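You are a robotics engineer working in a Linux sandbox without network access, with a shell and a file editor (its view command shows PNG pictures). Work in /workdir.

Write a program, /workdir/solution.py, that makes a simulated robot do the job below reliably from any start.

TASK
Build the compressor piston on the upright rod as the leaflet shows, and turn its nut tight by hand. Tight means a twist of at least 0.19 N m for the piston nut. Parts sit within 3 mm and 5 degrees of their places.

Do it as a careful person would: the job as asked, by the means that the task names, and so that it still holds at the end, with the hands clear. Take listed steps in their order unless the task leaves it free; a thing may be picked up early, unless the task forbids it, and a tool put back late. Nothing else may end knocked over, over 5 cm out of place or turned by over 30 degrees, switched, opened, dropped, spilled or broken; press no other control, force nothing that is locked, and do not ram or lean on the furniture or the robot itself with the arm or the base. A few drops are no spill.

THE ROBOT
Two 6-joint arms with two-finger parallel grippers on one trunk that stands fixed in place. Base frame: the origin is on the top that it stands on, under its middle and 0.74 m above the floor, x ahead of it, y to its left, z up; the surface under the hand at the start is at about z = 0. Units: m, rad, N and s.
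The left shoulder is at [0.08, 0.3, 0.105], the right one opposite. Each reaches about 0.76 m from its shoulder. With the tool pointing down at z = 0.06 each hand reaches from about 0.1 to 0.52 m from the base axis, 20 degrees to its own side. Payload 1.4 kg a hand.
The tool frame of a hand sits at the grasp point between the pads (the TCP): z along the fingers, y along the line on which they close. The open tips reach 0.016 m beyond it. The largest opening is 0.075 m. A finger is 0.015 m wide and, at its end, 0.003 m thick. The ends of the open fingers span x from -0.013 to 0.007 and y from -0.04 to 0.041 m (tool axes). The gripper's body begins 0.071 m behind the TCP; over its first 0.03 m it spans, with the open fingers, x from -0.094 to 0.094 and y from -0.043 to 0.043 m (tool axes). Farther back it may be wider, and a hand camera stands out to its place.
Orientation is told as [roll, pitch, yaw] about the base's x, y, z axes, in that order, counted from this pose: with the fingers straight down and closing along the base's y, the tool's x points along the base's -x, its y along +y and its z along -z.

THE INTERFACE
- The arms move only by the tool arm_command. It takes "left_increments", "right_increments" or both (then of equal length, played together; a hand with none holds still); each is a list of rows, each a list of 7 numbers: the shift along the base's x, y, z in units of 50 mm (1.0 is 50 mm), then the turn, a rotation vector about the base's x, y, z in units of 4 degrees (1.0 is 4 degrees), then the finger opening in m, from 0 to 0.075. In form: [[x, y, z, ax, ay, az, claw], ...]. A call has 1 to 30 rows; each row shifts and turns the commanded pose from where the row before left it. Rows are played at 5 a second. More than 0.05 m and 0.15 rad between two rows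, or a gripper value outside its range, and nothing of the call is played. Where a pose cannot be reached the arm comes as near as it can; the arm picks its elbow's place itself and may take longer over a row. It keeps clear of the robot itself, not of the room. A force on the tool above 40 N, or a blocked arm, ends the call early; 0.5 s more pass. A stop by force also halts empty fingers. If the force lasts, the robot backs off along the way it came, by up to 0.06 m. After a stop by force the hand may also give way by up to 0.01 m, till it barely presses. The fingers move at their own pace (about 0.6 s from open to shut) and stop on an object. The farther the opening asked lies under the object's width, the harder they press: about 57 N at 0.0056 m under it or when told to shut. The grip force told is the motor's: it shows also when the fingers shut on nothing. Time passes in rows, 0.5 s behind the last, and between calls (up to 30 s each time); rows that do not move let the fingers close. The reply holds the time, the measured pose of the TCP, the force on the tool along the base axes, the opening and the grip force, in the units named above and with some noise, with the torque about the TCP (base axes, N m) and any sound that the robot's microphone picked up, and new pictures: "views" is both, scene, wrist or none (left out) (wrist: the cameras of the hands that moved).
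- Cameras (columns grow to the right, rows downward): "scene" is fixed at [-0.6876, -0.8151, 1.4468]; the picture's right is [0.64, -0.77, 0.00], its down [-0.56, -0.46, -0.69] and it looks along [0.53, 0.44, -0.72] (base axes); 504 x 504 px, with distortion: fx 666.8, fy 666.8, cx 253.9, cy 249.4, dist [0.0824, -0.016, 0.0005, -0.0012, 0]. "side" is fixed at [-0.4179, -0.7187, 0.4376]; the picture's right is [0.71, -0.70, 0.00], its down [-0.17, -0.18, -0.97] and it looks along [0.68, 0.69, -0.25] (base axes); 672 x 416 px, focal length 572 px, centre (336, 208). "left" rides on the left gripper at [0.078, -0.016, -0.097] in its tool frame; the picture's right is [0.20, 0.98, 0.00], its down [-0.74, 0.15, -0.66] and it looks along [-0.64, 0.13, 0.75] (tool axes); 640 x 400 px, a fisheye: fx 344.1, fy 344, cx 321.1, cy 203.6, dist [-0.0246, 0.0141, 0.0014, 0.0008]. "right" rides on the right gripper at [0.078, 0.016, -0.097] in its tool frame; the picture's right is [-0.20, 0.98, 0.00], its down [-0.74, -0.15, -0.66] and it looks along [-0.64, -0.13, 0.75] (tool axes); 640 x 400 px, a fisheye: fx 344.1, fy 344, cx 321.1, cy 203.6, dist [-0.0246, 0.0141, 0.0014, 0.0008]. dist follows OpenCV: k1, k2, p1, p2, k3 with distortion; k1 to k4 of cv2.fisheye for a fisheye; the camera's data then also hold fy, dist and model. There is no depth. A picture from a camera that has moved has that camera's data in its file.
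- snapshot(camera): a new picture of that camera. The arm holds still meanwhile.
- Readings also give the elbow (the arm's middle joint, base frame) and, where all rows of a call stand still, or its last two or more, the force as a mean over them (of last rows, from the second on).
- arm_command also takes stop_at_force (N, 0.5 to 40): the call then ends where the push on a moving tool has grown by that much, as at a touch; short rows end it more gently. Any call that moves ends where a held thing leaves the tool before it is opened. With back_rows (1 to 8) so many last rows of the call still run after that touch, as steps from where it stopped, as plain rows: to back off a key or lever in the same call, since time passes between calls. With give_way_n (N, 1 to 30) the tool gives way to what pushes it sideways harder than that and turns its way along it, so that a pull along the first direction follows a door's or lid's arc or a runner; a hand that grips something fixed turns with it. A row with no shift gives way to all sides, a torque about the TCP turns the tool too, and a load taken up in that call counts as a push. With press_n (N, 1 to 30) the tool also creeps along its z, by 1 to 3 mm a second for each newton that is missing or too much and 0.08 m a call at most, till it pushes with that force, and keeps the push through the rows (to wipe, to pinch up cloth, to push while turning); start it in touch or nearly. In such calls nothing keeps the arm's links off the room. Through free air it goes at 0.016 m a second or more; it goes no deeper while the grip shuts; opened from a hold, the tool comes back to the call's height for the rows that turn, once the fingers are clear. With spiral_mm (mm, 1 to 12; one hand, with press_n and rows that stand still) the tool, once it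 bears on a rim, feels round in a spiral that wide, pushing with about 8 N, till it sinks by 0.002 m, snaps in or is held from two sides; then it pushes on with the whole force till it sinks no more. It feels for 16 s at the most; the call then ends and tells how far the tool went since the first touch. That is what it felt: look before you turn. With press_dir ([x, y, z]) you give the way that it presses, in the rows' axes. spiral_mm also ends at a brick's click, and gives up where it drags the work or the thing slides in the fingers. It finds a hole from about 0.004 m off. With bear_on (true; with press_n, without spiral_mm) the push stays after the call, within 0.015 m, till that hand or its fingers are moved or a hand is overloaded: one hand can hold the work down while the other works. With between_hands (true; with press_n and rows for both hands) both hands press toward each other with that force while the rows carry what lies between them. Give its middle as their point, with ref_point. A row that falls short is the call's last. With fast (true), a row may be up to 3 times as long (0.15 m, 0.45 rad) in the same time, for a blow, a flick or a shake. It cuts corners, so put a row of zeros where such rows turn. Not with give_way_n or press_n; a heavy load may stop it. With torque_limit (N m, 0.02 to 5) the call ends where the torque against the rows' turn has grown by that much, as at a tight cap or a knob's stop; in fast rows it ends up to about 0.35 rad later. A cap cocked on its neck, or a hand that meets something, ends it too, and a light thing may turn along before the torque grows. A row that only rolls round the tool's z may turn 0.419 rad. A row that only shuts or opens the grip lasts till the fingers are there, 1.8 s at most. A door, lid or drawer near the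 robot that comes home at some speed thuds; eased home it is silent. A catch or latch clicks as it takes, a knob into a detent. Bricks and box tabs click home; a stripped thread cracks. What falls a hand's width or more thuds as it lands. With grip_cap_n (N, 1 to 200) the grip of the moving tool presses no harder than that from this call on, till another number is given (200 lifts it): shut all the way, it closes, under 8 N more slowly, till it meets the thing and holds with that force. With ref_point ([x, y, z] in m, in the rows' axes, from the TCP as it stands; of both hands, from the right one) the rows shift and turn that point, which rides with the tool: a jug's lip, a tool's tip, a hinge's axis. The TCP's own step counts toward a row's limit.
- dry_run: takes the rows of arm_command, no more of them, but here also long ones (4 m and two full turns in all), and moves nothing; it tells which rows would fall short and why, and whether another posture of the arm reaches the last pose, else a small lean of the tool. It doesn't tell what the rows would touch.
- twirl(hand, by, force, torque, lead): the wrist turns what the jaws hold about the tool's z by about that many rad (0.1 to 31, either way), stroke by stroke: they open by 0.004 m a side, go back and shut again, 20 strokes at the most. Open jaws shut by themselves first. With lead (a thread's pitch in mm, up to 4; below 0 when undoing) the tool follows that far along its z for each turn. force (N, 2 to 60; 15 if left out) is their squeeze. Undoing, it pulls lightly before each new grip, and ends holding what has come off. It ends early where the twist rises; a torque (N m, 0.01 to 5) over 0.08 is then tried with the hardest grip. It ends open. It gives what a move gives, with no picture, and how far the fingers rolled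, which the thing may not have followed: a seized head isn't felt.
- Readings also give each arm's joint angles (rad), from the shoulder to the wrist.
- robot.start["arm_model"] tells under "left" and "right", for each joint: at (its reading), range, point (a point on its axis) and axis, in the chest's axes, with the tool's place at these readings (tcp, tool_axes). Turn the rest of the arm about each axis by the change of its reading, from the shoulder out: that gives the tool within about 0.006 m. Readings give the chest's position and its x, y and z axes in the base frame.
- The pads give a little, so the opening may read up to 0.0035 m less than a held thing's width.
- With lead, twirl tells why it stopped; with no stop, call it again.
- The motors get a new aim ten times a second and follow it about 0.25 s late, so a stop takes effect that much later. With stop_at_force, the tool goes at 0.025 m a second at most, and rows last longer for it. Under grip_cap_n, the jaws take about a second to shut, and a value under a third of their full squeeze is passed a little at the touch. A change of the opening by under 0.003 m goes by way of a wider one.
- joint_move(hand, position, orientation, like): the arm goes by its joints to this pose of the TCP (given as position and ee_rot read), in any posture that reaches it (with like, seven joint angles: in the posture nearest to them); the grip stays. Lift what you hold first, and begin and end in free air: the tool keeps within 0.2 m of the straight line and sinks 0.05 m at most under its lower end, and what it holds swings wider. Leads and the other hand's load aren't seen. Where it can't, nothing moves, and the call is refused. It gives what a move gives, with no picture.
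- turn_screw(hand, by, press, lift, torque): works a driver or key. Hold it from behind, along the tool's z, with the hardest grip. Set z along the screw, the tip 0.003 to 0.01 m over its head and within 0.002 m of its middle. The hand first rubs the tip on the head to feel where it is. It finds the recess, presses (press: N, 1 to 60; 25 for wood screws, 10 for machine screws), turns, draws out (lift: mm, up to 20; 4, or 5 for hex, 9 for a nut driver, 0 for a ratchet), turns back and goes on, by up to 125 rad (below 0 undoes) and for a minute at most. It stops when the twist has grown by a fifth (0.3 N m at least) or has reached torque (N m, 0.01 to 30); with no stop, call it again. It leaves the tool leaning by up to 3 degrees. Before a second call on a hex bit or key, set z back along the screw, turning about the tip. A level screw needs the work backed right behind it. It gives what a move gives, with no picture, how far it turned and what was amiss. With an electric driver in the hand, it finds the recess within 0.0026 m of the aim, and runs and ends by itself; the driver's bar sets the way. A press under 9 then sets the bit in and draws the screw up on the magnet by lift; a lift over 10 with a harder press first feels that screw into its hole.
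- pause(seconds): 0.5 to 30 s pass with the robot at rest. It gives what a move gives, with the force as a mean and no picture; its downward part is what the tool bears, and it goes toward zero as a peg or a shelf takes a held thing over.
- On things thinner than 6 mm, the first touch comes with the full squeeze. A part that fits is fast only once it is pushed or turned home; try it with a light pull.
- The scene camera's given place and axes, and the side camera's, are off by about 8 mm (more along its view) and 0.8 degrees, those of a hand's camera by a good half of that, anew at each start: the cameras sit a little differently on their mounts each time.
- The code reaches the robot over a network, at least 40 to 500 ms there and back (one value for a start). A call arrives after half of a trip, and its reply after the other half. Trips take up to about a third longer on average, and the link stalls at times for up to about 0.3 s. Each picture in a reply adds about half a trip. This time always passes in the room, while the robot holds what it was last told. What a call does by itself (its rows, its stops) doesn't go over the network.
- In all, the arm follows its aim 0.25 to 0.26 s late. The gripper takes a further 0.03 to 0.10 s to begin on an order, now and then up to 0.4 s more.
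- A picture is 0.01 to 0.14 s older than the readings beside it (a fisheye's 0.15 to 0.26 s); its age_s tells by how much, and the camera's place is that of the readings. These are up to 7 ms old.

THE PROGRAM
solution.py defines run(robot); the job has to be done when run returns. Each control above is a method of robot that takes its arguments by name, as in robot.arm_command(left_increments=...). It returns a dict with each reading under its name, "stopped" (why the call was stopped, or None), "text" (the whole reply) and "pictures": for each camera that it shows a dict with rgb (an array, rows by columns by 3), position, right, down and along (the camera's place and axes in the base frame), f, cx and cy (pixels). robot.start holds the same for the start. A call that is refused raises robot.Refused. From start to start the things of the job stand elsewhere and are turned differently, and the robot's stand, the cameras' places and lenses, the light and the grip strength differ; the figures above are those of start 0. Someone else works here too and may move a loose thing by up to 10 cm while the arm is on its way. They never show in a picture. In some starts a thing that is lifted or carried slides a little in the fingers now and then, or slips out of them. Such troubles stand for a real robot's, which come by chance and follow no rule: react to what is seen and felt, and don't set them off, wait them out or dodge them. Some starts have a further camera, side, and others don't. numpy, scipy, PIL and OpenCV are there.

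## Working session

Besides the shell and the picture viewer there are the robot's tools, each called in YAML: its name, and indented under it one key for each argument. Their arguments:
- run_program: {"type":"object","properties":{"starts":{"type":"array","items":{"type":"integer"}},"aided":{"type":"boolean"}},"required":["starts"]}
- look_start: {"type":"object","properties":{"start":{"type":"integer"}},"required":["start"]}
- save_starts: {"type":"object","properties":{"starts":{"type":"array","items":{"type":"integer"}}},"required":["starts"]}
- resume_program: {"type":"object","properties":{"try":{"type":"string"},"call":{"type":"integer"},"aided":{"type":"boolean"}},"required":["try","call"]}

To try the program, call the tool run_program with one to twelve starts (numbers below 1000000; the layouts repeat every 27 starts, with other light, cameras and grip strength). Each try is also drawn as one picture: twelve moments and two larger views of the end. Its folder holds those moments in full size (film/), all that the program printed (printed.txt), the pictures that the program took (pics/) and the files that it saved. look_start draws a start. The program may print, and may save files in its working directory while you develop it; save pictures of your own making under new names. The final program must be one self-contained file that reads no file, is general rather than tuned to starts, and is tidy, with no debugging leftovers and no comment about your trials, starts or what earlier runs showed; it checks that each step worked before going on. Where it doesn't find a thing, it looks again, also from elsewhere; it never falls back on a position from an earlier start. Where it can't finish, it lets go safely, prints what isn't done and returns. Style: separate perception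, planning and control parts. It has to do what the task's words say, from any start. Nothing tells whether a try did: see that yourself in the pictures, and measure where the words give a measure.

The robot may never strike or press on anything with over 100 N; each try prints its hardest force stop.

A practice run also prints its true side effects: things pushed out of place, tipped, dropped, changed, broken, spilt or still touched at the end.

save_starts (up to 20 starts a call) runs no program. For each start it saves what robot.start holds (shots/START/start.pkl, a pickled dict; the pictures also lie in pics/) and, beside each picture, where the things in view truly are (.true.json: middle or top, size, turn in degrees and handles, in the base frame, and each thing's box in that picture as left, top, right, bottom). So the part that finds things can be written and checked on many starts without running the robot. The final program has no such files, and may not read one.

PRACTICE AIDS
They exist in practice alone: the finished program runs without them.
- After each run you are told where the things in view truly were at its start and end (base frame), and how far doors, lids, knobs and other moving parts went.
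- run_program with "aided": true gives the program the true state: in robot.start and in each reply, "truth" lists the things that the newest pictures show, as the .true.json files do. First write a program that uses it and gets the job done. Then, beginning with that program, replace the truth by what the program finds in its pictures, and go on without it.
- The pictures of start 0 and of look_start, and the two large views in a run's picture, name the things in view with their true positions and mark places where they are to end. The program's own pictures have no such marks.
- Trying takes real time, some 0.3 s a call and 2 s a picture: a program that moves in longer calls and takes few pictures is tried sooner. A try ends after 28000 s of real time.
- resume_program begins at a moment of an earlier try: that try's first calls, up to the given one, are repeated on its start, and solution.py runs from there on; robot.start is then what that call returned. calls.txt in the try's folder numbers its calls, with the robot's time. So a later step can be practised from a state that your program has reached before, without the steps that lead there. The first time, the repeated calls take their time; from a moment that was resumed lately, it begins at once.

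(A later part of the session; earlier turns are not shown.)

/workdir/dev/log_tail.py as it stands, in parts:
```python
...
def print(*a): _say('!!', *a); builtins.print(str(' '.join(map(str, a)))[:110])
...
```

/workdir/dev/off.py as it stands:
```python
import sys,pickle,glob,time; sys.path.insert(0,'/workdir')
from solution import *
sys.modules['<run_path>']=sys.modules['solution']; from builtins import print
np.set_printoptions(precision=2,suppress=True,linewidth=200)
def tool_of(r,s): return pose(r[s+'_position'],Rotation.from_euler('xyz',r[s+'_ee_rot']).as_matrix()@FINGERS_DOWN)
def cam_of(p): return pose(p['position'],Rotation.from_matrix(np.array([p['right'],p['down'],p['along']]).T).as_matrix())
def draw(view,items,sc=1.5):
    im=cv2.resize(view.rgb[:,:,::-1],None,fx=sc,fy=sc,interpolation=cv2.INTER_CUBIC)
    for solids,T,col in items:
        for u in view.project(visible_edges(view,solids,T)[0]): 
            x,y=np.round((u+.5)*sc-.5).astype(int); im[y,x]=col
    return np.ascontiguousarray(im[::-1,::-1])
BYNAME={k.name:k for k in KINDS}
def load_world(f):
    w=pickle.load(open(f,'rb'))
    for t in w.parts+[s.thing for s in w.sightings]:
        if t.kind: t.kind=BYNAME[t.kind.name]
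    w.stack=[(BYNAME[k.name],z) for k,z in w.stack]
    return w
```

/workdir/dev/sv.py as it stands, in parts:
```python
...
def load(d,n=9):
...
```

run_program:
  starts: [1,6,7,8,9,10,12,13,14,15,16,17]
  aided: true

```text
start 1: the program ran to its end; ended at 1145 s after 547 calls; force stops 0; side effects: none; picture: runs/017_start1/film.png
truly, at the start (base frame, m): tall carrier middle [0.22, 0.092, 0.01], turned -87.0 degrees; rider band middle [0.136, -0.169, 0.007], turned 171.0 degrees; short carrier middle [0.451, -0.148, 0.007], turned 5.0 degrees; sealing ring middle [0.313, 0.093, 0.004], turned -170.0 degrees; short carrier middle [0.458, 0.023, 0.007], turned 53.0 degrees; sealing ring middle [0.299, -0.345, 0.004], turned -31.0 degrees; short carrier middle [0.175, 0.012, 0.007], turned -147.0 degrees; breaker ring middle [0.469, 0.133, 0.004], turned 28.0 degrees; tall carrier middle [0.267, -0.201, 0.01], turned 0.0 degrees; rider band middle [0.405, 0.307, 0.007], turned -11.0 degrees; end plate middle [0.144, 0.27, 0.005], turned 178.0 degrees; piston nut middle [0.409, -0.259, 0.007], turned -177.0 degrees; leaflet middle [0.623, -0.031, 0.133], turned -90.0 degrees
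truly, at the end (base frame, m): tall carrier middle [0.285, -0.05, 0.136], turned 89.0 degrees; rider band middle [0.286, -0.05, 0.079], turned -166.0 degrees; short carrier middle [0.285, -0.05, 0.106], turned 30.0 degrees; sealing ring middle [0.285, -0.051, 0.095], turned 170.0 degrees; short carrier middle [0.285, -0.05, 0.119], turned 5.0 degrees; sealing ring middle [0.285, -0.05, 0.109], turned 26.0 degrees; short carrier middle [0.285, -0.05, 0.093], turned -137.0 degrees; breaker ring middle [0.285, -0.051, 0.122], turned -10.0 degrees; tall carrier middle [0.285, -0.05, 0.076], turned 9.0 degrees; rider band middle [0.286, -0.05, 0.139], turned -74.0 degrees; end plate middle [0.285, -0.05, 0.151], turned 86.0 degrees; piston nut middle [0.285, -0.05, 0.162], turned -161.0 degrees
rider band: it has to be taken in another way
tall carrier: the right arm's move ended early: stopped in row 9 (right hand): the held thing left the tool; t
end plate: the right arm's move ended early: stopped in row 8 (right hand): the held thing left the tool; the 
end plate: the right arm's move ended early: stopped in row 3 (right hand): the held thing left the tool; the 
built 11 sim 1145 real 2085 cpu 324 calls 548

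start 6: the program ran to its end; ended at 980 s after 454 calls; force stops 0; side effects: none; picture: runs/017_start6/film.png
truly, at the start (base frame, m): tall carrier middle [0.192, -0.009, 0.01], turned 136.0 degrees; rider band middle [0.476, -0.262, 0.007], turned -22.0 degrees; short carrier middle [0.295, -0.101, 0.007], turned 97.0 degrees; sealing ring middle [0.477, 0.017, 0.004], turned -16.0 degrees; short carrier middle [0.287, 0.172, 0.007], turned 113.0 degrees; sealing ring middle [0.169, -0.195, 0.004], turned -7.0 degrees; short carrier middle [0.212, -0.106, 0.007], turned 93.0 degrees; breaker ring middle [0.458, 0.177, 0.004], turned -23.0 degrees; tall carrier middle [0.436, -0.091, 0.01], turned -99.0 degrees; rider band middle [0.336, 0.088, 0.007], turned -175.0 degrees; end plate middle [0.192, 0.26, 0.005], turned -41.0 degrees; piston nut middle [0.408, -0.219, 0.007], turned 121.0 degrees; leaflet middle [0.669, 0.13, 0.133], turned -91.0 degrees
truly, at the end (base frame, m): tall carrier middle [0.335, 0.0, 0.076], turned 156.0 degrees; rider band middle [0.335, 0.0, 0.079], turned 21.0 degrees; short carrier middle [0.335, 0.0, 0.119], turned 94.0 degrees; sealing ring middle [0.336, 0.0, 0.109], turned -32.0 degrees; short carrier middle [0.335, 0.0, 0.106], turned 93.0 degrees; sealing ring middle [0.335, 0.0, 0.095], turned 21.0 degrees; short carrier middle [0.335, 0.0, 0.093], turned 114.0 degrees; breaker ring middle [0.336, 0.0, 0.122], turned -57.0 degrees; tall carrier middle [0.335, 0.0, 0.136], turned -84.0 degrees; rider band middle [0.335, 0.0, 0.139], turned -143.0 degrees; end plate middle [0.335, 0.0, 0.151], turned -63.0 degrees; piston nut middle [0.335, 0.0, 0.162], turned 139.0 degrees
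built 11 sim 980 real 1943 cpu 267 calls 455

start 7: the program ran to its end; ended at 1011 s after 484 calls; force stops 0; side effects: none; picture: runs/017_start7/film.png
truly, at the start (base frame, m): tall carrier middle [0.411, 0.212, 0.01], turned 178.0 degrees; rider band middle [0.467, 0.1, 0.007], turned -162.0 degrees; short carrier middle [0.265, -0.168, 0.007], turned -132.0 degrees; sealing ring middle [0.315, 0.368, 0.004], turned -83.0 degrees; short carrier middle [0.498, 0.193, 0.007], turned -87.0 degrees; sealing ring middle [0.185, 0.182, 0.004], turned 119.0 degrees; short carrier middle [0.469, -0.023, 0.007], turned 49.0 degrees; breaker ring middle [0.441, 0.343, 0.004], turned -116.0 degrees; tall carrier middle [0.381, -0.058, 0.01], turned 145.0 degrees; rider band middle [0.32, 0.202, 0.007], turned 169.0 degrees; end plate middle [0.204, -0.038, 0.005], turned 79.0 degrees; piston nut middle [0.495, -0.09, 0.007], turned -21.0 degrees; leaflet middle [0.658, 0.067, 0.133], turned -95.0 degrees
truly, at the end (base frame, m): tall carrier middle [0.335, 0.05, 0.076], turned 161.0 degrees; rider band middle [0.335, 0.049, 0.139], turned 173.0 degrees; short carrier middle [0.335, 0.05, 0.106], turned -114.0 degrees; sealing ring middle [0.335, 0.049, 0.095], turned -145.0 degrees; short carrier middle [0.335, 0.05, 0.093], turned -121.0 degrees; sealing ring middle [0.336, 0.05, 0.108], turned 88.0 degrees; short carrier middle [0.335, 0.05, 0.119], turned 60.0 degrees; breaker ring middle [0.335, 0.05, 0.122], turned -172.0 degrees; tall carrier middle [0.335, 0.05, 0.136], turned 151.0 degrees; rider band middle [0.335, 0.051, 0.079], turned 155.0 degrees; end plate middle [0.335, 0.05, 0.151], turned 93.0 degrees; piston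 nut middle [0.335, 0.05, 0.162], turned -92.0 degrees
tall carrier: it is no longer where it was
built 11 sim 1011 real 2090 cpu 338 calls 485

start 8: the program ran to its end; ended at 3704 s after 1078 calls; force stops 0; side effects: none; picture: runs/017_start8/film.png
truly, at the start (base frame, m): tall carrier middle [0.475, 0.111, 0.01], turned -113.0 degrees; rider band middle [0.355, -0.212, 0.007], turned 77.0 degrees; short carrier middle [0.256, -0.184, 0.007], turned -150.0 degrees; sealing ring middle [0.282, 0.194, 0.004], turned -100.0 degrees; short carrier middle [0.441, 0.225, 0.007], turned -165.0 degrees; sealing ring middle [0.397, -0.316, 0.004], turned 165.0 degrees; short carrier middle [0.437, -0.216, 0.007], turned 86.0 degrees; breaker ring middle [0.218, 0.281, 0.004], turned 97.0 degrees; tall carrier middle [0.441, 0.001, 0.01], turned 149.0 degrees; rider band middle [0.243, 0.038, 0.007], turned 89.0 degrees; end plate middle [0.162, -0.007, 0.005], turned -55.0 degrees; piston nut middle [0.242, -0.049, 0.007], turned -150.0 degrees; leaflet middle [0.645, -0.02, 0.133], turned -95.0 degrees
truly, at the end (base frame, m): tall carrier middle [0.475, 0.111, 0.01], turned -113.0 degrees; rider band middle [0.336, -0.05, 0.079], turned 103.0 degrees; short carrier middle [0.183, -0.183, 0.007], turned -31.0 degrees; sealing ring middle [0.336, -0.05, 0.109], turned -123.0 degrees; short carrier middle [0.335, -0.05, 0.093], turned 155.0 degrees; sealing ring middle [0.336, -0.05, 0.095], turned -149.0 degrees; short carrier middle [0.335, -0.05, 0.106], turned 116.0 degrees; breaker ring middle [0.218, 0.281, 0.004], turned 97.0 degrees; tall carrier middle [0.335, -0.05, 0.076], turned 136.0 degrees; rider band middle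 [0.243, 0.038, 0.007], turned 89.0 degrees; end plate middle [0.162, -0.007, 0.005], turned -55.0 degrees
short carrier: the right arm's move ended early: stopped in row 8 (right hand): the held thing left the tool; 
there is no clear way for the right arm
there is no clear way for the left arm
there is no clear way for the left arm
there is no clear way for the left arm
there is no clear way for the right arm
there is no clear way for the right arm
there is no clear way for the left arm
there is no clear way for the right arm
short carrier: it was not found
there is no clear way for the right arm
there is no clear way for the left arm
there is no clear way for the left arm
there is no clear way for the left arm
there is no clear way for the right arm
there is no clear way for the right arm
there is no clear way for the left arm
there is no clear way for the right arm
short carrier: it was not found
there is no clear way for the right arm
there is no clear way for the left arm
there is no clear way for the left arm
there is no clear way for the left arm
there is no clear way for the right arm
there is no clear way for the right arm
there is no clear way for the left arm
there is no clear way for the right arm
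short carrier: it was not found
there is no clear way for the right arm
there is no clear way for the left arm
there is no clear way for the left arm
there is no clear way for the left arm
there is no clear way for the left arm
there is no clear way for the right arm
short carrier: it was not found
there is no clear way for the right arm
there is no clear way for the left arm
there is no clear way for the left arm
there is no clear way for the left arm
there is no clear way for the left arm
there is no clear way for the right arm
short carrier: it was not found
there is no clear way for the right arm
there is no clear way for the left arm
there is no clear way for the left arm
there is no clear way for the left arm
there is no clear way for the right arm
there is no clear way for the right arm
there is no clear way for the left arm
there is no clear way for the right arm
short carrier: it was not found
there is no clear way for the right arm
there is no clear way for the left arm
there is no clear way for the left arm
Not done: the short carrier could not be mounted
built 6 sim 3704 real 4164 cpu 1252 calls 1079

start 9: the program ran to its end; ended at 928 s after 460 calls; force stops 0; side effects: none; picture: runs/017_start9/film.png
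truly, at the start (base frame, m): tall carrier middle [0.244, 0.132, 0.01], turned -133.0 degrees; rider band middle [0.202, -0.274, 0.007], turned -130.0 degrees; short carrier middle [0.394, -0.131, 0.007], turned -150.0 degrees; sealing ring middle [0.487, 0.242, 0.004], turned -81.0 degrees; short carrier middle [0.479, 0.071, 0.007], turned 98.0 degrees; sealing ring middle [0.21, 0.014, 0.004], turned 49.0 degrees; short carrier middle [0.333, -0.262, 0.007], turned 71.0 degrees; breaker ring middle [0.395, 0.115, 0.004], turned 94.0 degrees; tall carrier middle [0.332, -0.355, 0.01], turned 81.0 degrees; rider band middle [0.478, -0.093, 0.007], turned -98.0 degrees; end plate middle [0.374, 0.267, 0.005], turned 172.0 degrees; piston nut middle [0.233, -0.079, 0.007], turned 23.0 degrees; leaflet middle [0.647, 0.004, 0.133], turned -92.0 degrees
truly, at the end (base frame, m): tall carrier middle [0.335, 0.0, 0.136], turned -142.0 degrees; rider band middle [0.335, -0.001, 0.079], turned -103.0 degrees; short carrier middle [0.335, 0.0, 0.106], turned -129.0 degrees; sealing ring middle [0.335, 0.0, 0.109], turned -124.0 degrees; short carrier middle [0.335, 0.0, 0.119], turned 64.0 degrees; sealing ring middle [0.335, 0.0, 0.095], turned 62.0 degrees; short carrier middle [0.335, 0.0, 0.093], turned 84.0 degrees; breaker ring middle [0.335, -0.001, 0.122], turned 72.0 degrees; tall carrier middle [0.335, 0.0, 0.076], turned 128.0 degrees; rider band middle [0.335, 0.0, 0.139], turned -70.0 degrees; end plate middle [0.335, 0.0, 0.151], turned 125.0 degrees; piston nut middle [0.335, 0.0, 0.162], turned 14.0 degrees
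built 11 sim 928 real 1925 cpu 272 calls 461

start 10: the program ran to its end; ended at 993 s after 455 calls; force stops 0; side effects: none; picture: runs/017_start10/film.png
truly, at the start (base frame, m): tall carrier middle [0.314, 0.12, 0.01], turned 121.0 degrees; rider band middle [0.567, -0.252, 0.007], turned 150.0 degrees; short carrier middle [0.461, -0.019, 0.007], turned 81.0 degrees; sealing ring middle [0.261, 0.33, 0.004], turned -140.0 degrees; short carrier middle [0.438, -0.134, 0.007], turned 154.0 degrees; sealing ring middle [0.32, -0.157, 0.004], turned -161.0 degrees; short carrier middle [0.364, -0.264, 0.007], turned 75.0 degrees; breaker ring middle [0.15, 0.133, 0.004], turned 131.0 degrees; tall carrier middle [0.225, -0.148, 0.01], turned -164.0 degrees; rider band middle [0.446, 0.065, 0.007], turned 94.0 degrees; end plate middle [0.159, 0.039, 0.005], turned 85.0 degrees; piston nut middle [0.324, -0.09, 0.007], turned -156.0 degrees; leaflet middle [0.641, 0.017, 0.133], turned -91.0 degrees
truly, at the end (base frame, m): tall carrier middle [0.335, 0.0, 0.136], turned 104.0 degrees; rider band middle [0.335, 0.001, 0.139], turned 153.0 degrees; short carrier middle [0.335, 0.0, 0.119], turned 89.0 degrees; sealing ring middle [0.335, -0.001, 0.109], turned 139.0 degrees; short carrier middle [0.335, 0.0, 0.106], turned 174.0 degrees; sealing ring middle [0.335, -0.001, 0.095], turned -150.0 degrees; short carrier middle [0.335, 0.0, 0.093], turned 113.0 degrees; breaker ring middle [0.335, 0.001, 0.122], turned 95.0 degrees; tall carrier middle [0.335, 0.0, 0.076], turned -143.0 degrees; rider band middle [0.335, -0.001, 0.079], turned 100.0 degrees; end plate middle [0.335, 0.0, 0.151], turned 102.0 degrees; piston nut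 middle [0.335, 0.0, 0.162], turned 134.0 degrees
built 11 sim 992 real 1967 cpu 271 calls 456

start 12: the program ran to its end; ended at 1241 s after 523 calls; force stops 0; side effects: none; picture: runs/017_start12/film.png
truly, at the start (base frame, m): tall carrier middle [0.155, 0.057, 0.01], turned 3.0 degrees; rider band middle [0.249, -0.086, 0.007], turned 176.0 degrees; short carrier middle [0.229, -0.212, 0.007], turned 90.0 degrees; sealing ring middle [-0.001, 0.115, 0.004], turned 16.0 degrees; short carrier middle [0.375, 0.321, 0.007], turned 90.0 degrees; sealing ring middle [0.335, 0.182, 0.004], turned 49.0 degrees; short carrier middle [0.356, -0.106, 0.007], turned 35.0 degrees; breaker ring middle [0.4, 0.03, 0.004], turned 10.0 degrees; tall carrier middle [0.365, -0.251, 0.01], turned 17.0 degrees; rider band middle [0.208, 0.35, 0.007], turned -154.0 degrees; end plate middle [0.426, 0.172, 0.005], turned -168.0 degrees; piston nut middle [0.495, -0.225, 0.007], turned -77.0 degrees; leaflet middle [0.615, 0.022, 0.133], turned -92.0 degrees
truly, at the end (base frame, m): tall carrier middle [0.285, 0.05, 0.136], turned 20.0 degrees; rider band middle [0.285, 0.049, 0.139], turned -72.0 degrees; short carrier middle [0.285, 0.05, 0.119], turned 111.0 degrees; sealing ring middle [0.286, 0.05, 0.095], turned 41.0 degrees; short carrier middle [0.285, 0.05, 0.093], turned 37.0 degrees; sealing ring middle [0.285, 0.05, 0.109], turned 51.0 degrees; short carrier middle [0.285, 0.05, 0.106], turned 37.0 degrees; breaker ring middle [0.286, 0.05, 0.122], turned 9.0 degrees; tall carrier middle [0.285, 0.05, 0.076], turned 30.0 degrees; rider band middle [0.286, 0.051, 0.079], turned 174.0 degrees; end plate middle [0.285, 0.05, 0.151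], turned 158.0 degrees; piston nut middle [0.285, 0.05, 0.162], turned -89.0 degrees
rider band: the right arm's move ended early: stopped in row 1 (right hand): the held thing left the tool; the
sealing ring: the left arm's move ended early: stopped in row 8 (left hand): the held thing left the tool; the
rider band: the left arm's move ended early: stopped in row 9 (left hand): the held thing left the tool; the c
built 11 sim 1241 real 2180 cpu 341 calls 524

start 13: the program ran to its end; ended at 944 s after 454 calls; force stops 0; side effects: none; picture: runs/017_start13/film.png
truly, at the start (base frame, m): tall carrier middle [0.35, 0.077, 0.01], turned -34.0 degrees; rider band middle [0.44, -0.15, 0.007], turned -174.0 degrees; short carrier middle [0.215, -0.169, 0.007], turned -117.0 degrees; sealing ring middle [0.293, 0.156, 0.004], turned 1.0 degrees; short carrier middle [0.185, 0.156, 0.007], turned -108.0 degrees; sealing ring middle [0.369, -0.26, 0.004], turned -93.0 degrees; short carrier middle [0.372, -0.369, 0.007], turned 171.0 degrees; breaker ring middle [0.522, -0.02, 0.004], turned -66.0 degrees; tall carrier middle [0.423, -0.012, 0.01], turned 61.0 degrees; rider band middle [0.463, 0.078, 0.007], turned -71.0 degrees; end plate middle [0.249, 0.057, 0.005], turned -76.0 degrees; piston nut middle [0.523, -0.191, 0.007], turned -21.0 degrees; leaflet middle [0.674, -0.026, 0.133], turned -90.0 degrees
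truly, at the end (base frame, m): tall carrier middle [0.335, -0.05, 0.076], turned -50.0 degrees; rider band middle [0.335, -0.049, 0.079], turned -159.0 degrees; short carrier middle [0.335, -0.05, 0.093], turned -104.0 degrees; sealing ring middle [0.335, -0.049, 0.108], turned -28.0 degrees; short carrier middle [0.335, -0.05, 0.119], turned -152.0 degrees; sealing ring middle [0.336, -0.05, 0.095], turned -92.0 degrees; short carrier middle [0.335, -0.05, 0.106], turned -142.0 degrees; breaker ring middle [0.336, -0.05, 0.122], turned -30.0 degrees; tall carrier middle [0.335, -0.05, 0.136], turned 49.0 degrees; rider band middle [0.336, -0.05, 0.139], turned -73.0 degrees; end plate middle [0.335, -0.05, 0.151], turned -110.0 degrees; piston nut middle [0.335, -0.05, 0.162], turned -14.0 degrees
built 11 sim 944 real 2026 cpu 290 calls 455

start 14: the program ran to its end; ended at 1082 s after 478 calls; force stops 0; side effects: none; picture: runs/017_start14/film.png
truly, at the start (base frame, m): tall carrier middle [0.158, -0.007, 0.01], turned -3.0 degrees; rider band middle [0.201, -0.116, 0.007], turned -55.0 degrees; short carrier middle [0.442, 0.086, 0.007], turned -113.0 degrees; sealing ring middle [0.181, 0.242, 0.004], turned 59.0 degrees; short carrier middle [0.454, 0.405, 0.007], turned 107.0 degrees; sealing ring middle [0.484, -0.053, 0.004], turned -121.0 degrees; short carrier middle [0.327, -0.187, 0.007], turned -32.0 degrees; breaker ring middle [0.331, 0.325, 0.004], turned -51.0 degrees; tall carrier middle [0.35, 0.218, 0.01], turned 129.0 degrees; rider band middle [0.239, 0.007, 0.007], turned 86.0 degrees; end plate middle [0.456, 0.266, 0.005], turned 75.0 degrees; piston nut middle [0.472, -0.251, 0.007], turned 82.0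 degrees; leaflet middle [0.648, -0.01, 0.133], turned -87.0 degrees
truly, at the end (base frame, m): tall carrier middle [0.335, 0.05, 0.136], turned 95.0 degrees; rider band middle [0.335, 0.049, 0.079], turned -38.0 degrees; short carrier middle [0.335, 0.05, 0.119], turned -131.0 degrees; sealing ring middle [0.335, 0.05, 0.109], turned -4.0 degrees; short carrier middle [0.335, 0.05, 0.106], turned 46.0 degrees; sealing ring middle [0.336, 0.05, 0.095], turned -102.0 degrees; short carrier middle [0.335, 0.05, 0.093], turned -17.0 degrees; breaker ring middle [0.335, 0.049, 0.122], turned -104.0 degrees; tall carrier middle [0.335, 0.05, 0.076], turned 112.0 degrees; rider band middle [0.335, 0.051, 0.139], turned 87.0 degrees; end plate middle [0.335, 0.05, 0.151], turned 31.0 degrees; piston nut middle [0.335, 0.05, 0.162], turned 76.0 degrees
tall carrier: the left arm's move ended early: stopped in row 7 (left hand): the held thing left the tool; the
built 11 sim 1082 real 2121 cpu 314 calls 479

start 15: the program ran to its end; ended at 935 s after 436 calls; force stops 0; side effects: none; picture: runs/017_start15/film.png
truly, at the start (base frame, m): tall carrier middle [0.226, 0.176, 0.01], turned -174.0 degrees; rider band middle [0.466, -0.23, 0.007], turned 168.0 degrees; short carrier middle [0.333, 0.13, 0.007], turned 16.0 degrees; sealing ring middle [0.152, 0.03, 0.004], turned -41.0 degrees; short carrier middle [0.496, 0.143, 0.007], turned 24.0 degrees; sealing ring middle [0.338, -0.387, 0.004], turned -170.0 degrees; short carrier middle [0.244, -0.139, 0.007], turned -178.0 degrees; breaker ring middle [0.455, 0.226, 0.004], turned -86.0 degrees; tall carrier middle [0.326, -0.19, 0.01], turned -90.0 degrees; rider band middle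 [0.466, 0.043, 0.007], turned -127.0 degrees; end plate middle [0.31, 0.23, 0.005], turned -145.0 degrees; piston nut middle [0.495, -0.346, 0.007], turned -154.0 degrees; leaflet middle [0.669, -0.033, 0.133], turned -88.0 degrees
truly, at the end (base frame, m): tall carrier middle [0.335, -0.05, 0.136], turned 154.0 degrees; rider band middle [0.335, -0.049, 0.079], turned -160.0 degrees; short carrier middle [0.335, -0.05, 0.106], turned -2.0 degrees; sealing ring middle [0.336, -0.05, 0.095], turned -22.0 degrees; short carrier middle [0.335, -0.05, 0.119], turned -12.0 degrees; sealing ring middle [0.335, -0.049, 0.109], turned -111.0 degrees; short carrier middle [0.335, -0.05, 0.093], turned -166.0 degrees; breaker ring middle [0.335, -0.051, 0.122], turned -130.0 degrees; tall carrier middle [0.335, -0.05, 0.076], turned -71.0 degrees; rider band middle [0.335, -0.05, 0.139], turned -105.0 degrees; end plate middle [0.335, -0.05, 0.151], turned 174.0 degrees; piston nut middle [0.335, -0.05, 0.162], turned -107.0 degrees
built 11 sim 935 real 1907 cpu 275 calls 437

start 16: the program ran to its end; ended at 910 s after 436 calls; force stops 0; side effects: none; picture: runs/017_start16/film.png
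truly, at the start (base frame, m): tall carrier middle [0.263, 0.133, 0.01], turned 166.0 degrees; rider band middle [0.418, -0.385, 0.007], turned -98.0 degrees; short carrier middle [0.223, -0.008, 0.007], turned -148.0 degrees; sealing ring middle [0.389, 0.14, 0.004], turned 91.0 degrees; short carrier middle [0.314, -0.17, 0.007], turned 28.0 degrees; sealing ring middle [0.209, -0.218, 0.004], turned 65.0 degrees; short carrier middle [0.392, -0.219, 0.007], turned 1.0 degrees; breaker ring middle [0.443, 0.238, 0.004], turned -165.0 degrees; tall carrier middle [0.312, -0.388, 0.01], turned 177.0 degrees; rider band middle [0.476, -0.021, 0.007], turned -48.0 degrees; end plate middle [0.333, 0.237, 0.005], turned -112.0 degrees; piston nut middle [0.406, -0.311, 0.007], turned 124.0 degrees; leaflet middle [0.666, -0.091, 0.133], turned -92.0 degrees
truly, at the end (base frame, m): tall carrier middle [0.335, -0.05, 0.136], turned 138.0 degrees; rider band middle [0.335, -0.049, 0.079], turned -42.0 degrees; short carrier middle [0.335, -0.05, 0.093], turned -139.0 degrees; sealing ring middle [0.335, -0.049, 0.109], turned 77.0 degrees; short carrier middle [0.335, -0.05, 0.119], turned 40.0 degrees; sealing ring middle [0.336, -0.05, 0.095], turned 85.0 degrees; short carrier middle [0.335, -0.05, 0.106], turned 27.0 degrees; breaker ring middle [0.336, -0.05, 0.122], turned 147.0 degrees; tall carrier middle [0.335, -0.05, 0.076], turned -121.0 degrees; rider band middle [0.334, -0.05, 0.139], turned -56.0 degrees; end plate middle [0.335, -0.05, 0.151], turned -157.0 degrees; piston nut middle [0.335, -0.05, 0.162], turned 128.0 degrees
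built 11 sim 910 real 1904 cpu 275 calls 437

start 17: the program ran to its end; ended at 895 s after 463 calls; force stops 0; side effects: none; picture: runs/017_start17/film.png
truly, at the start (base frame, m): tall carrier middle [0.194, 0.133, 0.01], turned -33.0 degrees; rider band middle [0.212, -0.028, 0.007], turned -136.0 degrees; short carrier middle [0.323, 0.093, 0.007], turned 90.0 degrees; sealing ring middle [0.253, 0.3, 0.004], turned -163.0 degrees; short carrier middle [0.474, -0.057, 0.007], turned 134.0 degrees; sealing ring middle [0.131, -0.173, 0.004], turned 8.0 degrees; short carrier middle [0.3, -0.353, 0.007], turned 150.0 degrees; breaker ring middle [0.398, 0.277, 0.004], turned -158.0 degrees; tall carrier middle [0.354, -0.238, 0.01], turned -13.0 degrees; rider band middle [0.433, 0.079, 0.007], turned 32.0 degrees; end plate middle [0.517, 0.095, 0.005], turned -72.0 degrees; piston nut middle [0.541, -0.323, 0.007], turned 114.0 degrees; leaflet middle [0.68, -0.091, 0.133], turned -88.0 degrees
truly, at the end (base frame, m): tall carrier middle [0.335, -0.05, 0.136], turned -67.0 degrees; rider band middle [0.335, -0.051, 0.079], turned -123.0 degrees; short carrier middle [0.335, -0.05, 0.093], turned 73.0 degrees; sealing ring middle [0.336, -0.05, 0.109], turned 108.0 degrees; short carrier middle [0.335, -0.05, 0.119], turned 143.0 degrees; sealing ring middle [0.335, -0.051, 0.095], turned 48.0 degrees; short carrier middle [0.335, -0.05, 0.106], turned -155.0 degrees; breaker ring middle [0.336, -0.05, 0.122], turned 150.0 degrees; tall carrier middle [0.335, -0.05, 0.076], turned 18.0 degrees; rider band middle [0.336, -0.05, 0.139], turned 36.0 degrees; end plate middle [0.335, -0.05, 0.151], turned -105.0 degrees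; piston nut middle [0.335, -0.05, 0.162], turned 131.0 degrees
built 11 sim 895 real 1857 cpu 250 calls 464
```

```bash
cd /workdir; export OMP_NUM_THREADS=1; grep -n "left the tool" -B12 -A12 runs/017_start8/dev.txt | cut -c1-220 | head -60; cat > dev/t31.py <<'E'
import pickle,sys,glob,numpy as np
np.set_printoptions(precision=3,suppress=True,linewidth=200)
for d in sys.argv[1:]:
    L=pickle.load(open(d+'/log.pkl','rb'))
    for i,r in enumerate(L):
        if r.get('stopped') and 'left the tool' in r['stopped']:
            print(d,i,r['stopped'][:200]); s='right' if 'right hand' in r['stopped'] else 'left'
            print('   from',L[i-1][s+'_position'],'to',r[s+'_position'],r[s+'_ee_rot'],len(r['args'][s+'_increments']), r['text'].splitlines()[-1][:100] if 0 else [l for l in r['text'].splitlines() if 'sound' in l or 'thud' in l])
            for j in range(i,min(i+12,len(L))):
                odd=[(t['name'],t['centre'],t['tilt']) for t in L[j].get('truth',[]) if t.get('tilt',0) and abs(t['tilt'])>6 and t['name']!='leaflet']
                if odd: print('    ',j,odd); break
E
python dev/t31.py runs/017_start{1,8,12,14}
```

```text
264-   view found 4 fix shift [-0.3  1.2 -0.1]
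265-  #174 t358 r F[0 1 1] Tz0.01 w59.0 lag[-1  1  1 -5 -7  3]  
266-  #175 t359 r F[ 0  0 -1] Tz0.02 w59.0 lag[-1  0  1 -4 -9 -2]  
267-  #176 t360 r F[0 0 0] Tz-0.02 w59.0 lag[-1  0  1 -4 -9 -2] pic 
268-   view found 3 fix shift [ 0.1 -0.1  0.1]
269-  #177 t362 r F[0 0 1] Tz-0.01 w59.0 lag[ 0  0  1 -5 -7 -1]  
270-  #178 t364 r F[-1  0  2] Tz0.01 w38.5 lag[-1  0  0 -8 -5  1]  
271-  #179 t365 r F[ 0  0 -1] Tz0.05 w38.5 lag[ -3  -1  -3 -12   3   2]  
272-  #180 t366 r F[0 0 0] Tz-0.01 w38.5 lag[ -3  -1  -3 -12   3   2] pic 
273-   aloft r sup 0.89 seen 0.81 moved [-1.6 -0.3  0.4] [1.8 1. ]
274-   view found 3 fix shift [ 0.1 -0.8 -0.2]
275-CARRY_OVER 
276:  #181 t371 r F[0 0 1] Tz0.03 w0.0 lag[0 0 0 0 0 0] part[-10.   -9.7 195.3] tilt[-0.6  0.2]  stopped in row 8 (right hand): the held thing left the tool; the commanded pose is now the measured one
277:!! short carrier: the right arm's move ended early: stopped in row 8 (right hand): the held thing left the tool; the commanded pose is now the measured one
278-EMPTY_HANDS 
279-LET_GO 
280-  #182 t372 r F[1 0 0] Tz0.02 w74.6 lag[-1  0  0  1  1  1]  
281-  #183 t374 r F[2 2 2] Tz-0.05 w74.6 lag[ 0 -1  1  4  0 -1]  
282-FIND_STRAYS 
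283-SEARCH 
284-  #184 t378 r F[0 0 0] Tz-0.01 w74.6 lag[-1 -1  1  1 -1  5]  
285-  #185 t383 l F[-2  1  0] Tz0.01 w74.6 lag[-1  1  2  0 -5  2]  
286-  #186 t384 l F[ 0 -1  0] Tz0.00 w74.6 lag[-1  1  2  1 -2  1] pic 
287-   view found 3 fix shift [-0.1  0.4 -0.1]
288-  #187 t392 l F[-1  1  0] Tz-0.02 w74.6 lag[ 1  0 -1 -3  4 -3]  
289-  #188 t397 r F[1 0 0] Tz0.01 w74.6 lag[-1  0  2  1 -6 -1]  
runs/017_start1 279 stopped in row 9 (right hand): the held thing left the tool; the commanded pose is now the measured one
   from [0.2192, 0.094, 0.0674] to [0.288, 0.0114, 0.2411] [-0.021, -0.576, 0.972] 9 ['heard: thud']
runs/017_start1 347 stopped in row 8 (right hand): the held thing left the tool; the commanded pose is now the measured one
   from [0.1464, 0.2716, 0.0601] to [0.2451, 0.1691, 0.1683] [-0.072, -0.731, 1.895] 15 []
runs/017_start1 368 stopped in row 3 (right hand): the held thing left the tool; the commanded pose is now the measured one
   from [0.1788, 0.2355, 0.0294] to [0.1791, 0.2353, 0.0682] [-0.023, -0.489, 1.203] 3 []
runs/017_start8 181 stopped in row 8 (right hand): the held thing left the tool; the commanded pose is now the measured one
   from [0.2506, -0.1791, 0.0639] to [0.324, -0.0563, 0.2229] [0.042, -0.452, 0.726] 8 ['heard: thud']
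     181 [('short carrier', [0.183, -0.183, 0.007], 180)]
runs/017_start12 51 stopped in row 1 (right hand): the held thing left the tool; the commanded pose is now the measured one
   from [0.2397, -0.0853, 0.0648] to [0.2395, -0.0851, 0.0656] [0.023, -0.826, 0.845] 1 []
runs/017_start12 126 stopped in row 8 (left hand): the held thing left the tool; the commanded pose is now the measured one
   from [0.3237, 0.1849, 0.0548] to [0.2889, 0.0783, 0.2093] [0.011, -0.792, -0.805] 8 ['heard: thud']
runs/017_start12 316 stopped in row 9 (left hand): the held thing left the tool; the commanded pose is now the measured one
   from [0.2465, -0.0864, 0.0603] to [0.2886, 0.0476, 0.2169] [0.001, -0.403, -0.864] 9 ['heard: thud']
     316 [('rider band', [0.304, -0.062, 0.007], 180)]
runs/017_start14 23 stopped in row 7 (left hand): the held thing left the tool; the commanded pose is now the measured one
   from [0.1458, -0.0013, 0.0677] to [0.2466, 0.0494, 0.1723] [-0.089, -0.852, -0.834] 10 []
```

View /workdir/runs/017_start8/film.png

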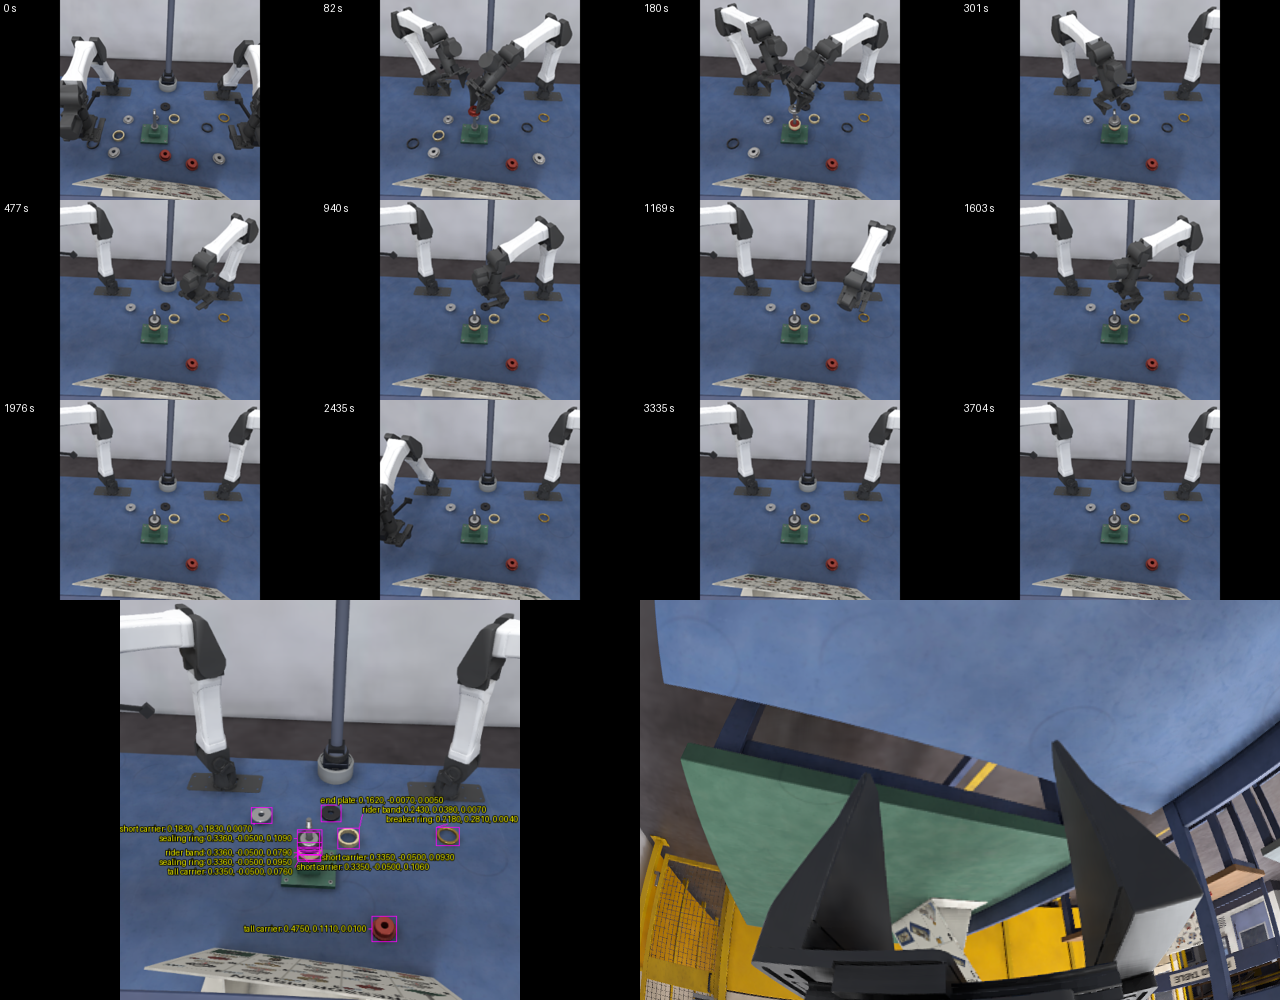

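```bash
cd /workdir; grep -h "^DROP" runs/016_start*/dev.txt | cut -c1-200; cat dev/t28.py; cat dev/t22.py | head -30
```

```text
DROP short carrier | 7/11 stack 0 at [ 80.5 -94.6 177.6] -> (array([ 68.4, -82.9,   7. ]), 0) found calls 44 50
DROP short carrier | 5/8 stack 0 at [-84.8  48.1 172.5] -> (array([-77.4,  30.6,   7. ]), 0) found calls 37 39
DROP sealing ring | 7/8 stack 1 at [ -7.2 -32.9 188.6] -> (array([  57.7, -230.6,   14. ]), 156)  calls 58 64
DROP short carrier | 6/13 stack 1 at [133.9 158.6 167.8] -> (array([134.5, 147.6,   7. ]), 0) found calls 79 81
DROP piston nut | 10/10 stack 2 at [ -0.    0.  194.5] -> (array([ 204.2, -324.4,   12. ]), 90)  calls 122 128
DROP short carrier | 6/7 stack 3 at [-25.4  23.6 197.4] -> (array([-96.6,  80.7,   7. ]), 0) found calls 177 179
DROP short carrier | 2/7 stack 3 at [-72.8  62.7 100.4] -> (array([-73. ,  58.2,  13. ]), 15)  calls 192 198
DROP short carrier | 4/9 stack 4 at [ 68.2 -20.2 174. ] -> (array([ 86.3, -35.4,   7. ]), 0) found calls 238 242
DROP rider band | 9/11 stack 5 at [ 11.2  17.1 242.2] -> (array([156.4, 296.9,   7. ]), 180) found calls 285 287
DROP end plate | 11/15 stack 5 at [ 43.   43.  216.6] -> (array([200.2, -78.5,   5. ]), 0)  calls 300 304
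DROP rider band | 15/14 stack 5 at [ -0.1   0.  194.5] -> (array([ -2.4,  -3.2, 112. ]), 180)  calls 319 325
DROP tall carrier | 10/14 stack 5 at [ 76.8  87.  164.1] -> (array([72.2, 77.4, 10. ]), 0) found calls 338 340
DROP breaker ring | 3/10 stack 5 at [ 98.5  15.3 125.1] -> (array([104.7,   6.2,   4. ]), 0) found calls 355 357
DROP tall carrier | 4/9 stack 5 at [ 43.6  52.6 155.8] -> (array([59.8, 41.1, 18. ]), 21)  calls 373 380
DROP breaker ring | 6/9 stack 5 at [ 54.6  23.7 244.3] -> (array([89.7, 32. , 18. ]), 36)  calls 395 402
DROP end plate | 4/11 stack 5 at [138.3 -39.5 139.5] -> (array([123.2, -54.3,   5. ]), 0) found calls 416 418
DROP end plate | 9/10 stack 5 at [ 16.8  -5.8 210.1] -> (array([ 201.6, -160.7,    5. ]), 0)  calls 432 436
DROP short carrier | 10/11 stack 3 at [ 15.9 -20.3 207.6] -> (array([ 118.8, -549.6,    7. ]), 0) found calls 109 111
DROP piston nut | 6/12 stack 3 at [  83.1 -143.4  120.9] -> (array([  92.4, -142.8,    7. ]), 0) found calls 125 127
DROP breaker ring | 5/9 stack 3 at [ 99.3 -71.6 167.6] -> (array([115.4, -83.7,   4. ]), 0) found calls 140 142
DROP short carrier | 4/10 stack 3 at [  25.1 -117.7  136.9] -> (array([  34.9, -116.4,    7. ]), 0) found calls 160 162
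DROP end plate | 17/16 stack 3 at [ -0.1   0.2 194.5] -> (array([ 12.7,  -5.8, 104. ]), 0)  calls 178 185
DROP piston nut | 2/2 stack 3 at [ -0.    0.  194.5] -> None  calls 271 271
DROP short carrier | 0/1 stack 3 at [  1.8   8.2 175.3] -> None  calls 322 322
DROP short carrier | 7/8 stack 3 at [ 12.3 -21.5 208.9] -> (array([ 73.1, -90.8,  11. ]), 11)  calls 337 343
DROP rider band | 7/8 stack 3 at [ 33.3   0.2 190.4] -> (array([ 85.2, -33.1,  13. ]), 165)  calls 358 366
DROP tall carrier | 8/9 stack 3 at [-30.4  -3.4 204.7] -> (array([-52.2,  14.1,  17. ]), 156)  calls 381 387
DROP piston nut | 5/9 stack 3 at [ 54.6 -69.4 183.6] -> (array([ 56.5, -67.9,  21. ]), 13)  calls 403 409
DROP short carrier | 7/20 stack 3 at [ 180.4 -339.4   92.6] -> (array([ 158.8, -359.7,    7. ]), 0) found calls 423 425
DROP short carrier | 13/15 stack 3 at [ 46.7 -40.3 180.6] -> (array([ 66.2, -24.1,  20. ]), 4)  calls 438 445
DROP tall carrier | 6/8 stack 1 at [-42.6 -55.2 195.1] -> (array([ -57.7, -260.6,   10. ]), 180)  calls 59 65
DROP piston nut | 6/9 stack 2 at [ 61.7 -50.3 164.1] -> (array([ 97.9, -50.5,  12. ]), 90)  calls 118 124
DROP short carrier | 12/11 stack 2 at [ -0.2  -0.1 194.5] -> (array([ -93.8, -223.7,    7. ]), 0) found calls 140 142
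DROP rider band | 9/8 stack 2 at [  0.    0.  194.5] -> (array([-14.7, -14. , 102. ]), 21)  calls 159 165
DROP breaker ring | 7/12 stack 2 at [ 64.6 158.3 149.6] -> (array([ 36.1, 127.6,  14. ]), 11)  calls 281 287
DROP end plate | 8/9 stack 2 at [-24.2 -21.7 187.7] -> (array([-121.6,   35.2,    5. ]), 0) found calls 302 304
DROP end plate | 2/7 stack 2 at [-78.9  37.7  95.7] -> (array([-103.7,   36.8,    5. ]), 0) found calls 321 327
DROP end plate | 6/7 stack 2 at [-26.6  23.6 196.6] -> (array([-1561.4,   194.6,  -715. ]), 90)  calls 340 340
from off import *
import re,solution
DBG=[]; _s=solution.silhouette
def sil(view,kind,T,b=(),f=None):
    o=_s(view,kind,T,b,f)
    pass
    return o
solution.silhouette=sil; FITS=[]; _f=solution.fit_shape
def fs(*a): FITS.append(_f(*a)); return FITS[-1]
solution.fit_shape=fs
def pic(L,i,s): p=dict(L[i]['pictures'][s]); p['rgb']=cv2.imdecode(p['rgb'],1); return p
for d in sys.argv[1:]:
    L=pickle.load(open(d+'/log.pkl','rb')); VV=pickle.load(open(d+'/views.pkl','rb')); ims=[]
    for line in open(d+'/dev.txt'):
        if not line.startswith('DROP') or 'found' in line or 'None' in line: continue
        kind=BYNAME[line[5:].split(' |')[0]]; a,b=map(int,line.split()[-2:]); m=re.search(r'array\(\[(.*?)\]\), (\d+)',line); c=np.array(eval(m[1]))/1000
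        if c[2]>0.06 or c[2]<0: continue
        print(d[-6:],kind.name,c*1000,m[2])
        for i,s,cam,fix,stack,held,mount,parts in VV:
            if not a<=i<=b: continue
            p=pic(L,i,s); v=View(Station(s,None,cam),Lens(p),p['rgb'],L[i][s+'_width']).develop(mount); t0=time.time()
            built=[(FIXTURE+[x for k,z in stack for x in lifted(BYNAME[k].solids,z)],fix)]
            known=[(apply(T,BYNAME[k].rims),BYNAME[k]) for k,T in parts+[(k,fix@pose(z*UP)) for k,z in stack]]+[(apply(fix,np.vstack([circle(t.radius,z,8)[0]+t.at for z in (t.low,t.high)])),SHORT) for t in FIXTURE[2:]]; unk,marks=unexplained(v,kind,fix,known); items=[]; out=[]
            for starts in fallen_poses(v,kind,unk,marks):
                DBG.clear(); FITS.clear()
                f=find_stray(v,kind,starts,marks,built+[(BYNAME[k].solids,T) for k,T in parts if np.linalg.norm(T[:3,3]-starts[0][:3,3])<0.07])
                if f:
                    o=silhouette(v,kind,f.fit.pose,built,marks)
                    out.append('%s t%.0f sup %.2f in %.2f ar %.2f'%(np.round((apply(inverse(fix),[kind.middle(f.fit.pose)])[0]-c)*1000).astype(int),np.degrees(tilt_of(f.fit.pose)),f.fit.support,o.inside,o.around)); items.append((kind.solids,f.fit.pose,(0,255,0)))
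                else: out.append('-%s %s'%(np.round((apply(inverse(fix),[kind.middle(starts[0])])[0]-c)[:2]*1000).astype(int),max([(round(float(x.support),2),round(np.degrees(tilt_of(x.pose))),round(float(x.seen),1)) for x in FITS if x and x.seen>.5],default=0)))
            print('   ',i,'%.0fs'%(time.time()-t0),*out,flush=True)
            u=(v.lens.size-v.project(apply(fix,[c])[0]))*2; x,y=int(np.clip(u[0],100,1180)),int(np.clip(u[1],90,710))
            ims.append(cv2.putText(np.ascontiguousarray(draw(v,items,2.0)[y-90:y+90,x-100:x+100]),str(i),(5,18),0,.6,(0,255,255),2))
    while len(ims)%8: ims.append(ims[0]*0)
    cv2.imwrite('dev/t_%s.png'%d[-1],np.vstack([np.hstack(ims[i:i+8]) for i in range(0,len(ims),8)]))
from off import *
def load_state(f):
    w=pickle.load(open(f,'rb'))[0]
    for t in w.parts+[s.thing for s in w.sightings]:
        if t.kind: t.kind=BYNAME[t.kind.name]
    w.stack=[(BYNAME[k.name],z) for k,z in w.stack]
    return w
if __name__=='__main__':
    w=load_state('runs/015_start1/state_10.pkl')
    print(w.fixture.place,[(p.kind.name,p.place) for p in w.parts])
    part=w.loose(END_PLATE)[0]
    for side in SIDES:
        sc=working_scene(w,side,part); b=sc.arm.chain.bearing(part.place); print(side,sc.arm.chain.radius(part.place))
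        for lean in (-0.45,-0.3,-0.15,0,0.15,0.3,0.46,0.62,0.78):
            row=[]
            for turn in np.linspace(-1.6,1.6,9):
                tool=grip_pose(END_PLATE,part.place,b+turn,lean)
                q,room=sc.arm.solve(np.stack([tool,backed_off(tool),shifted(tool,RAISE*UP)]))
                g=sc.clearance(q,opening_for(END_PLATE)).min() if room.min()>-1 else np.nan
                row.append('%5.2f/%4.0f'%(room.min(),g*1000))
            print('%5.2f'%lean,*row)
```

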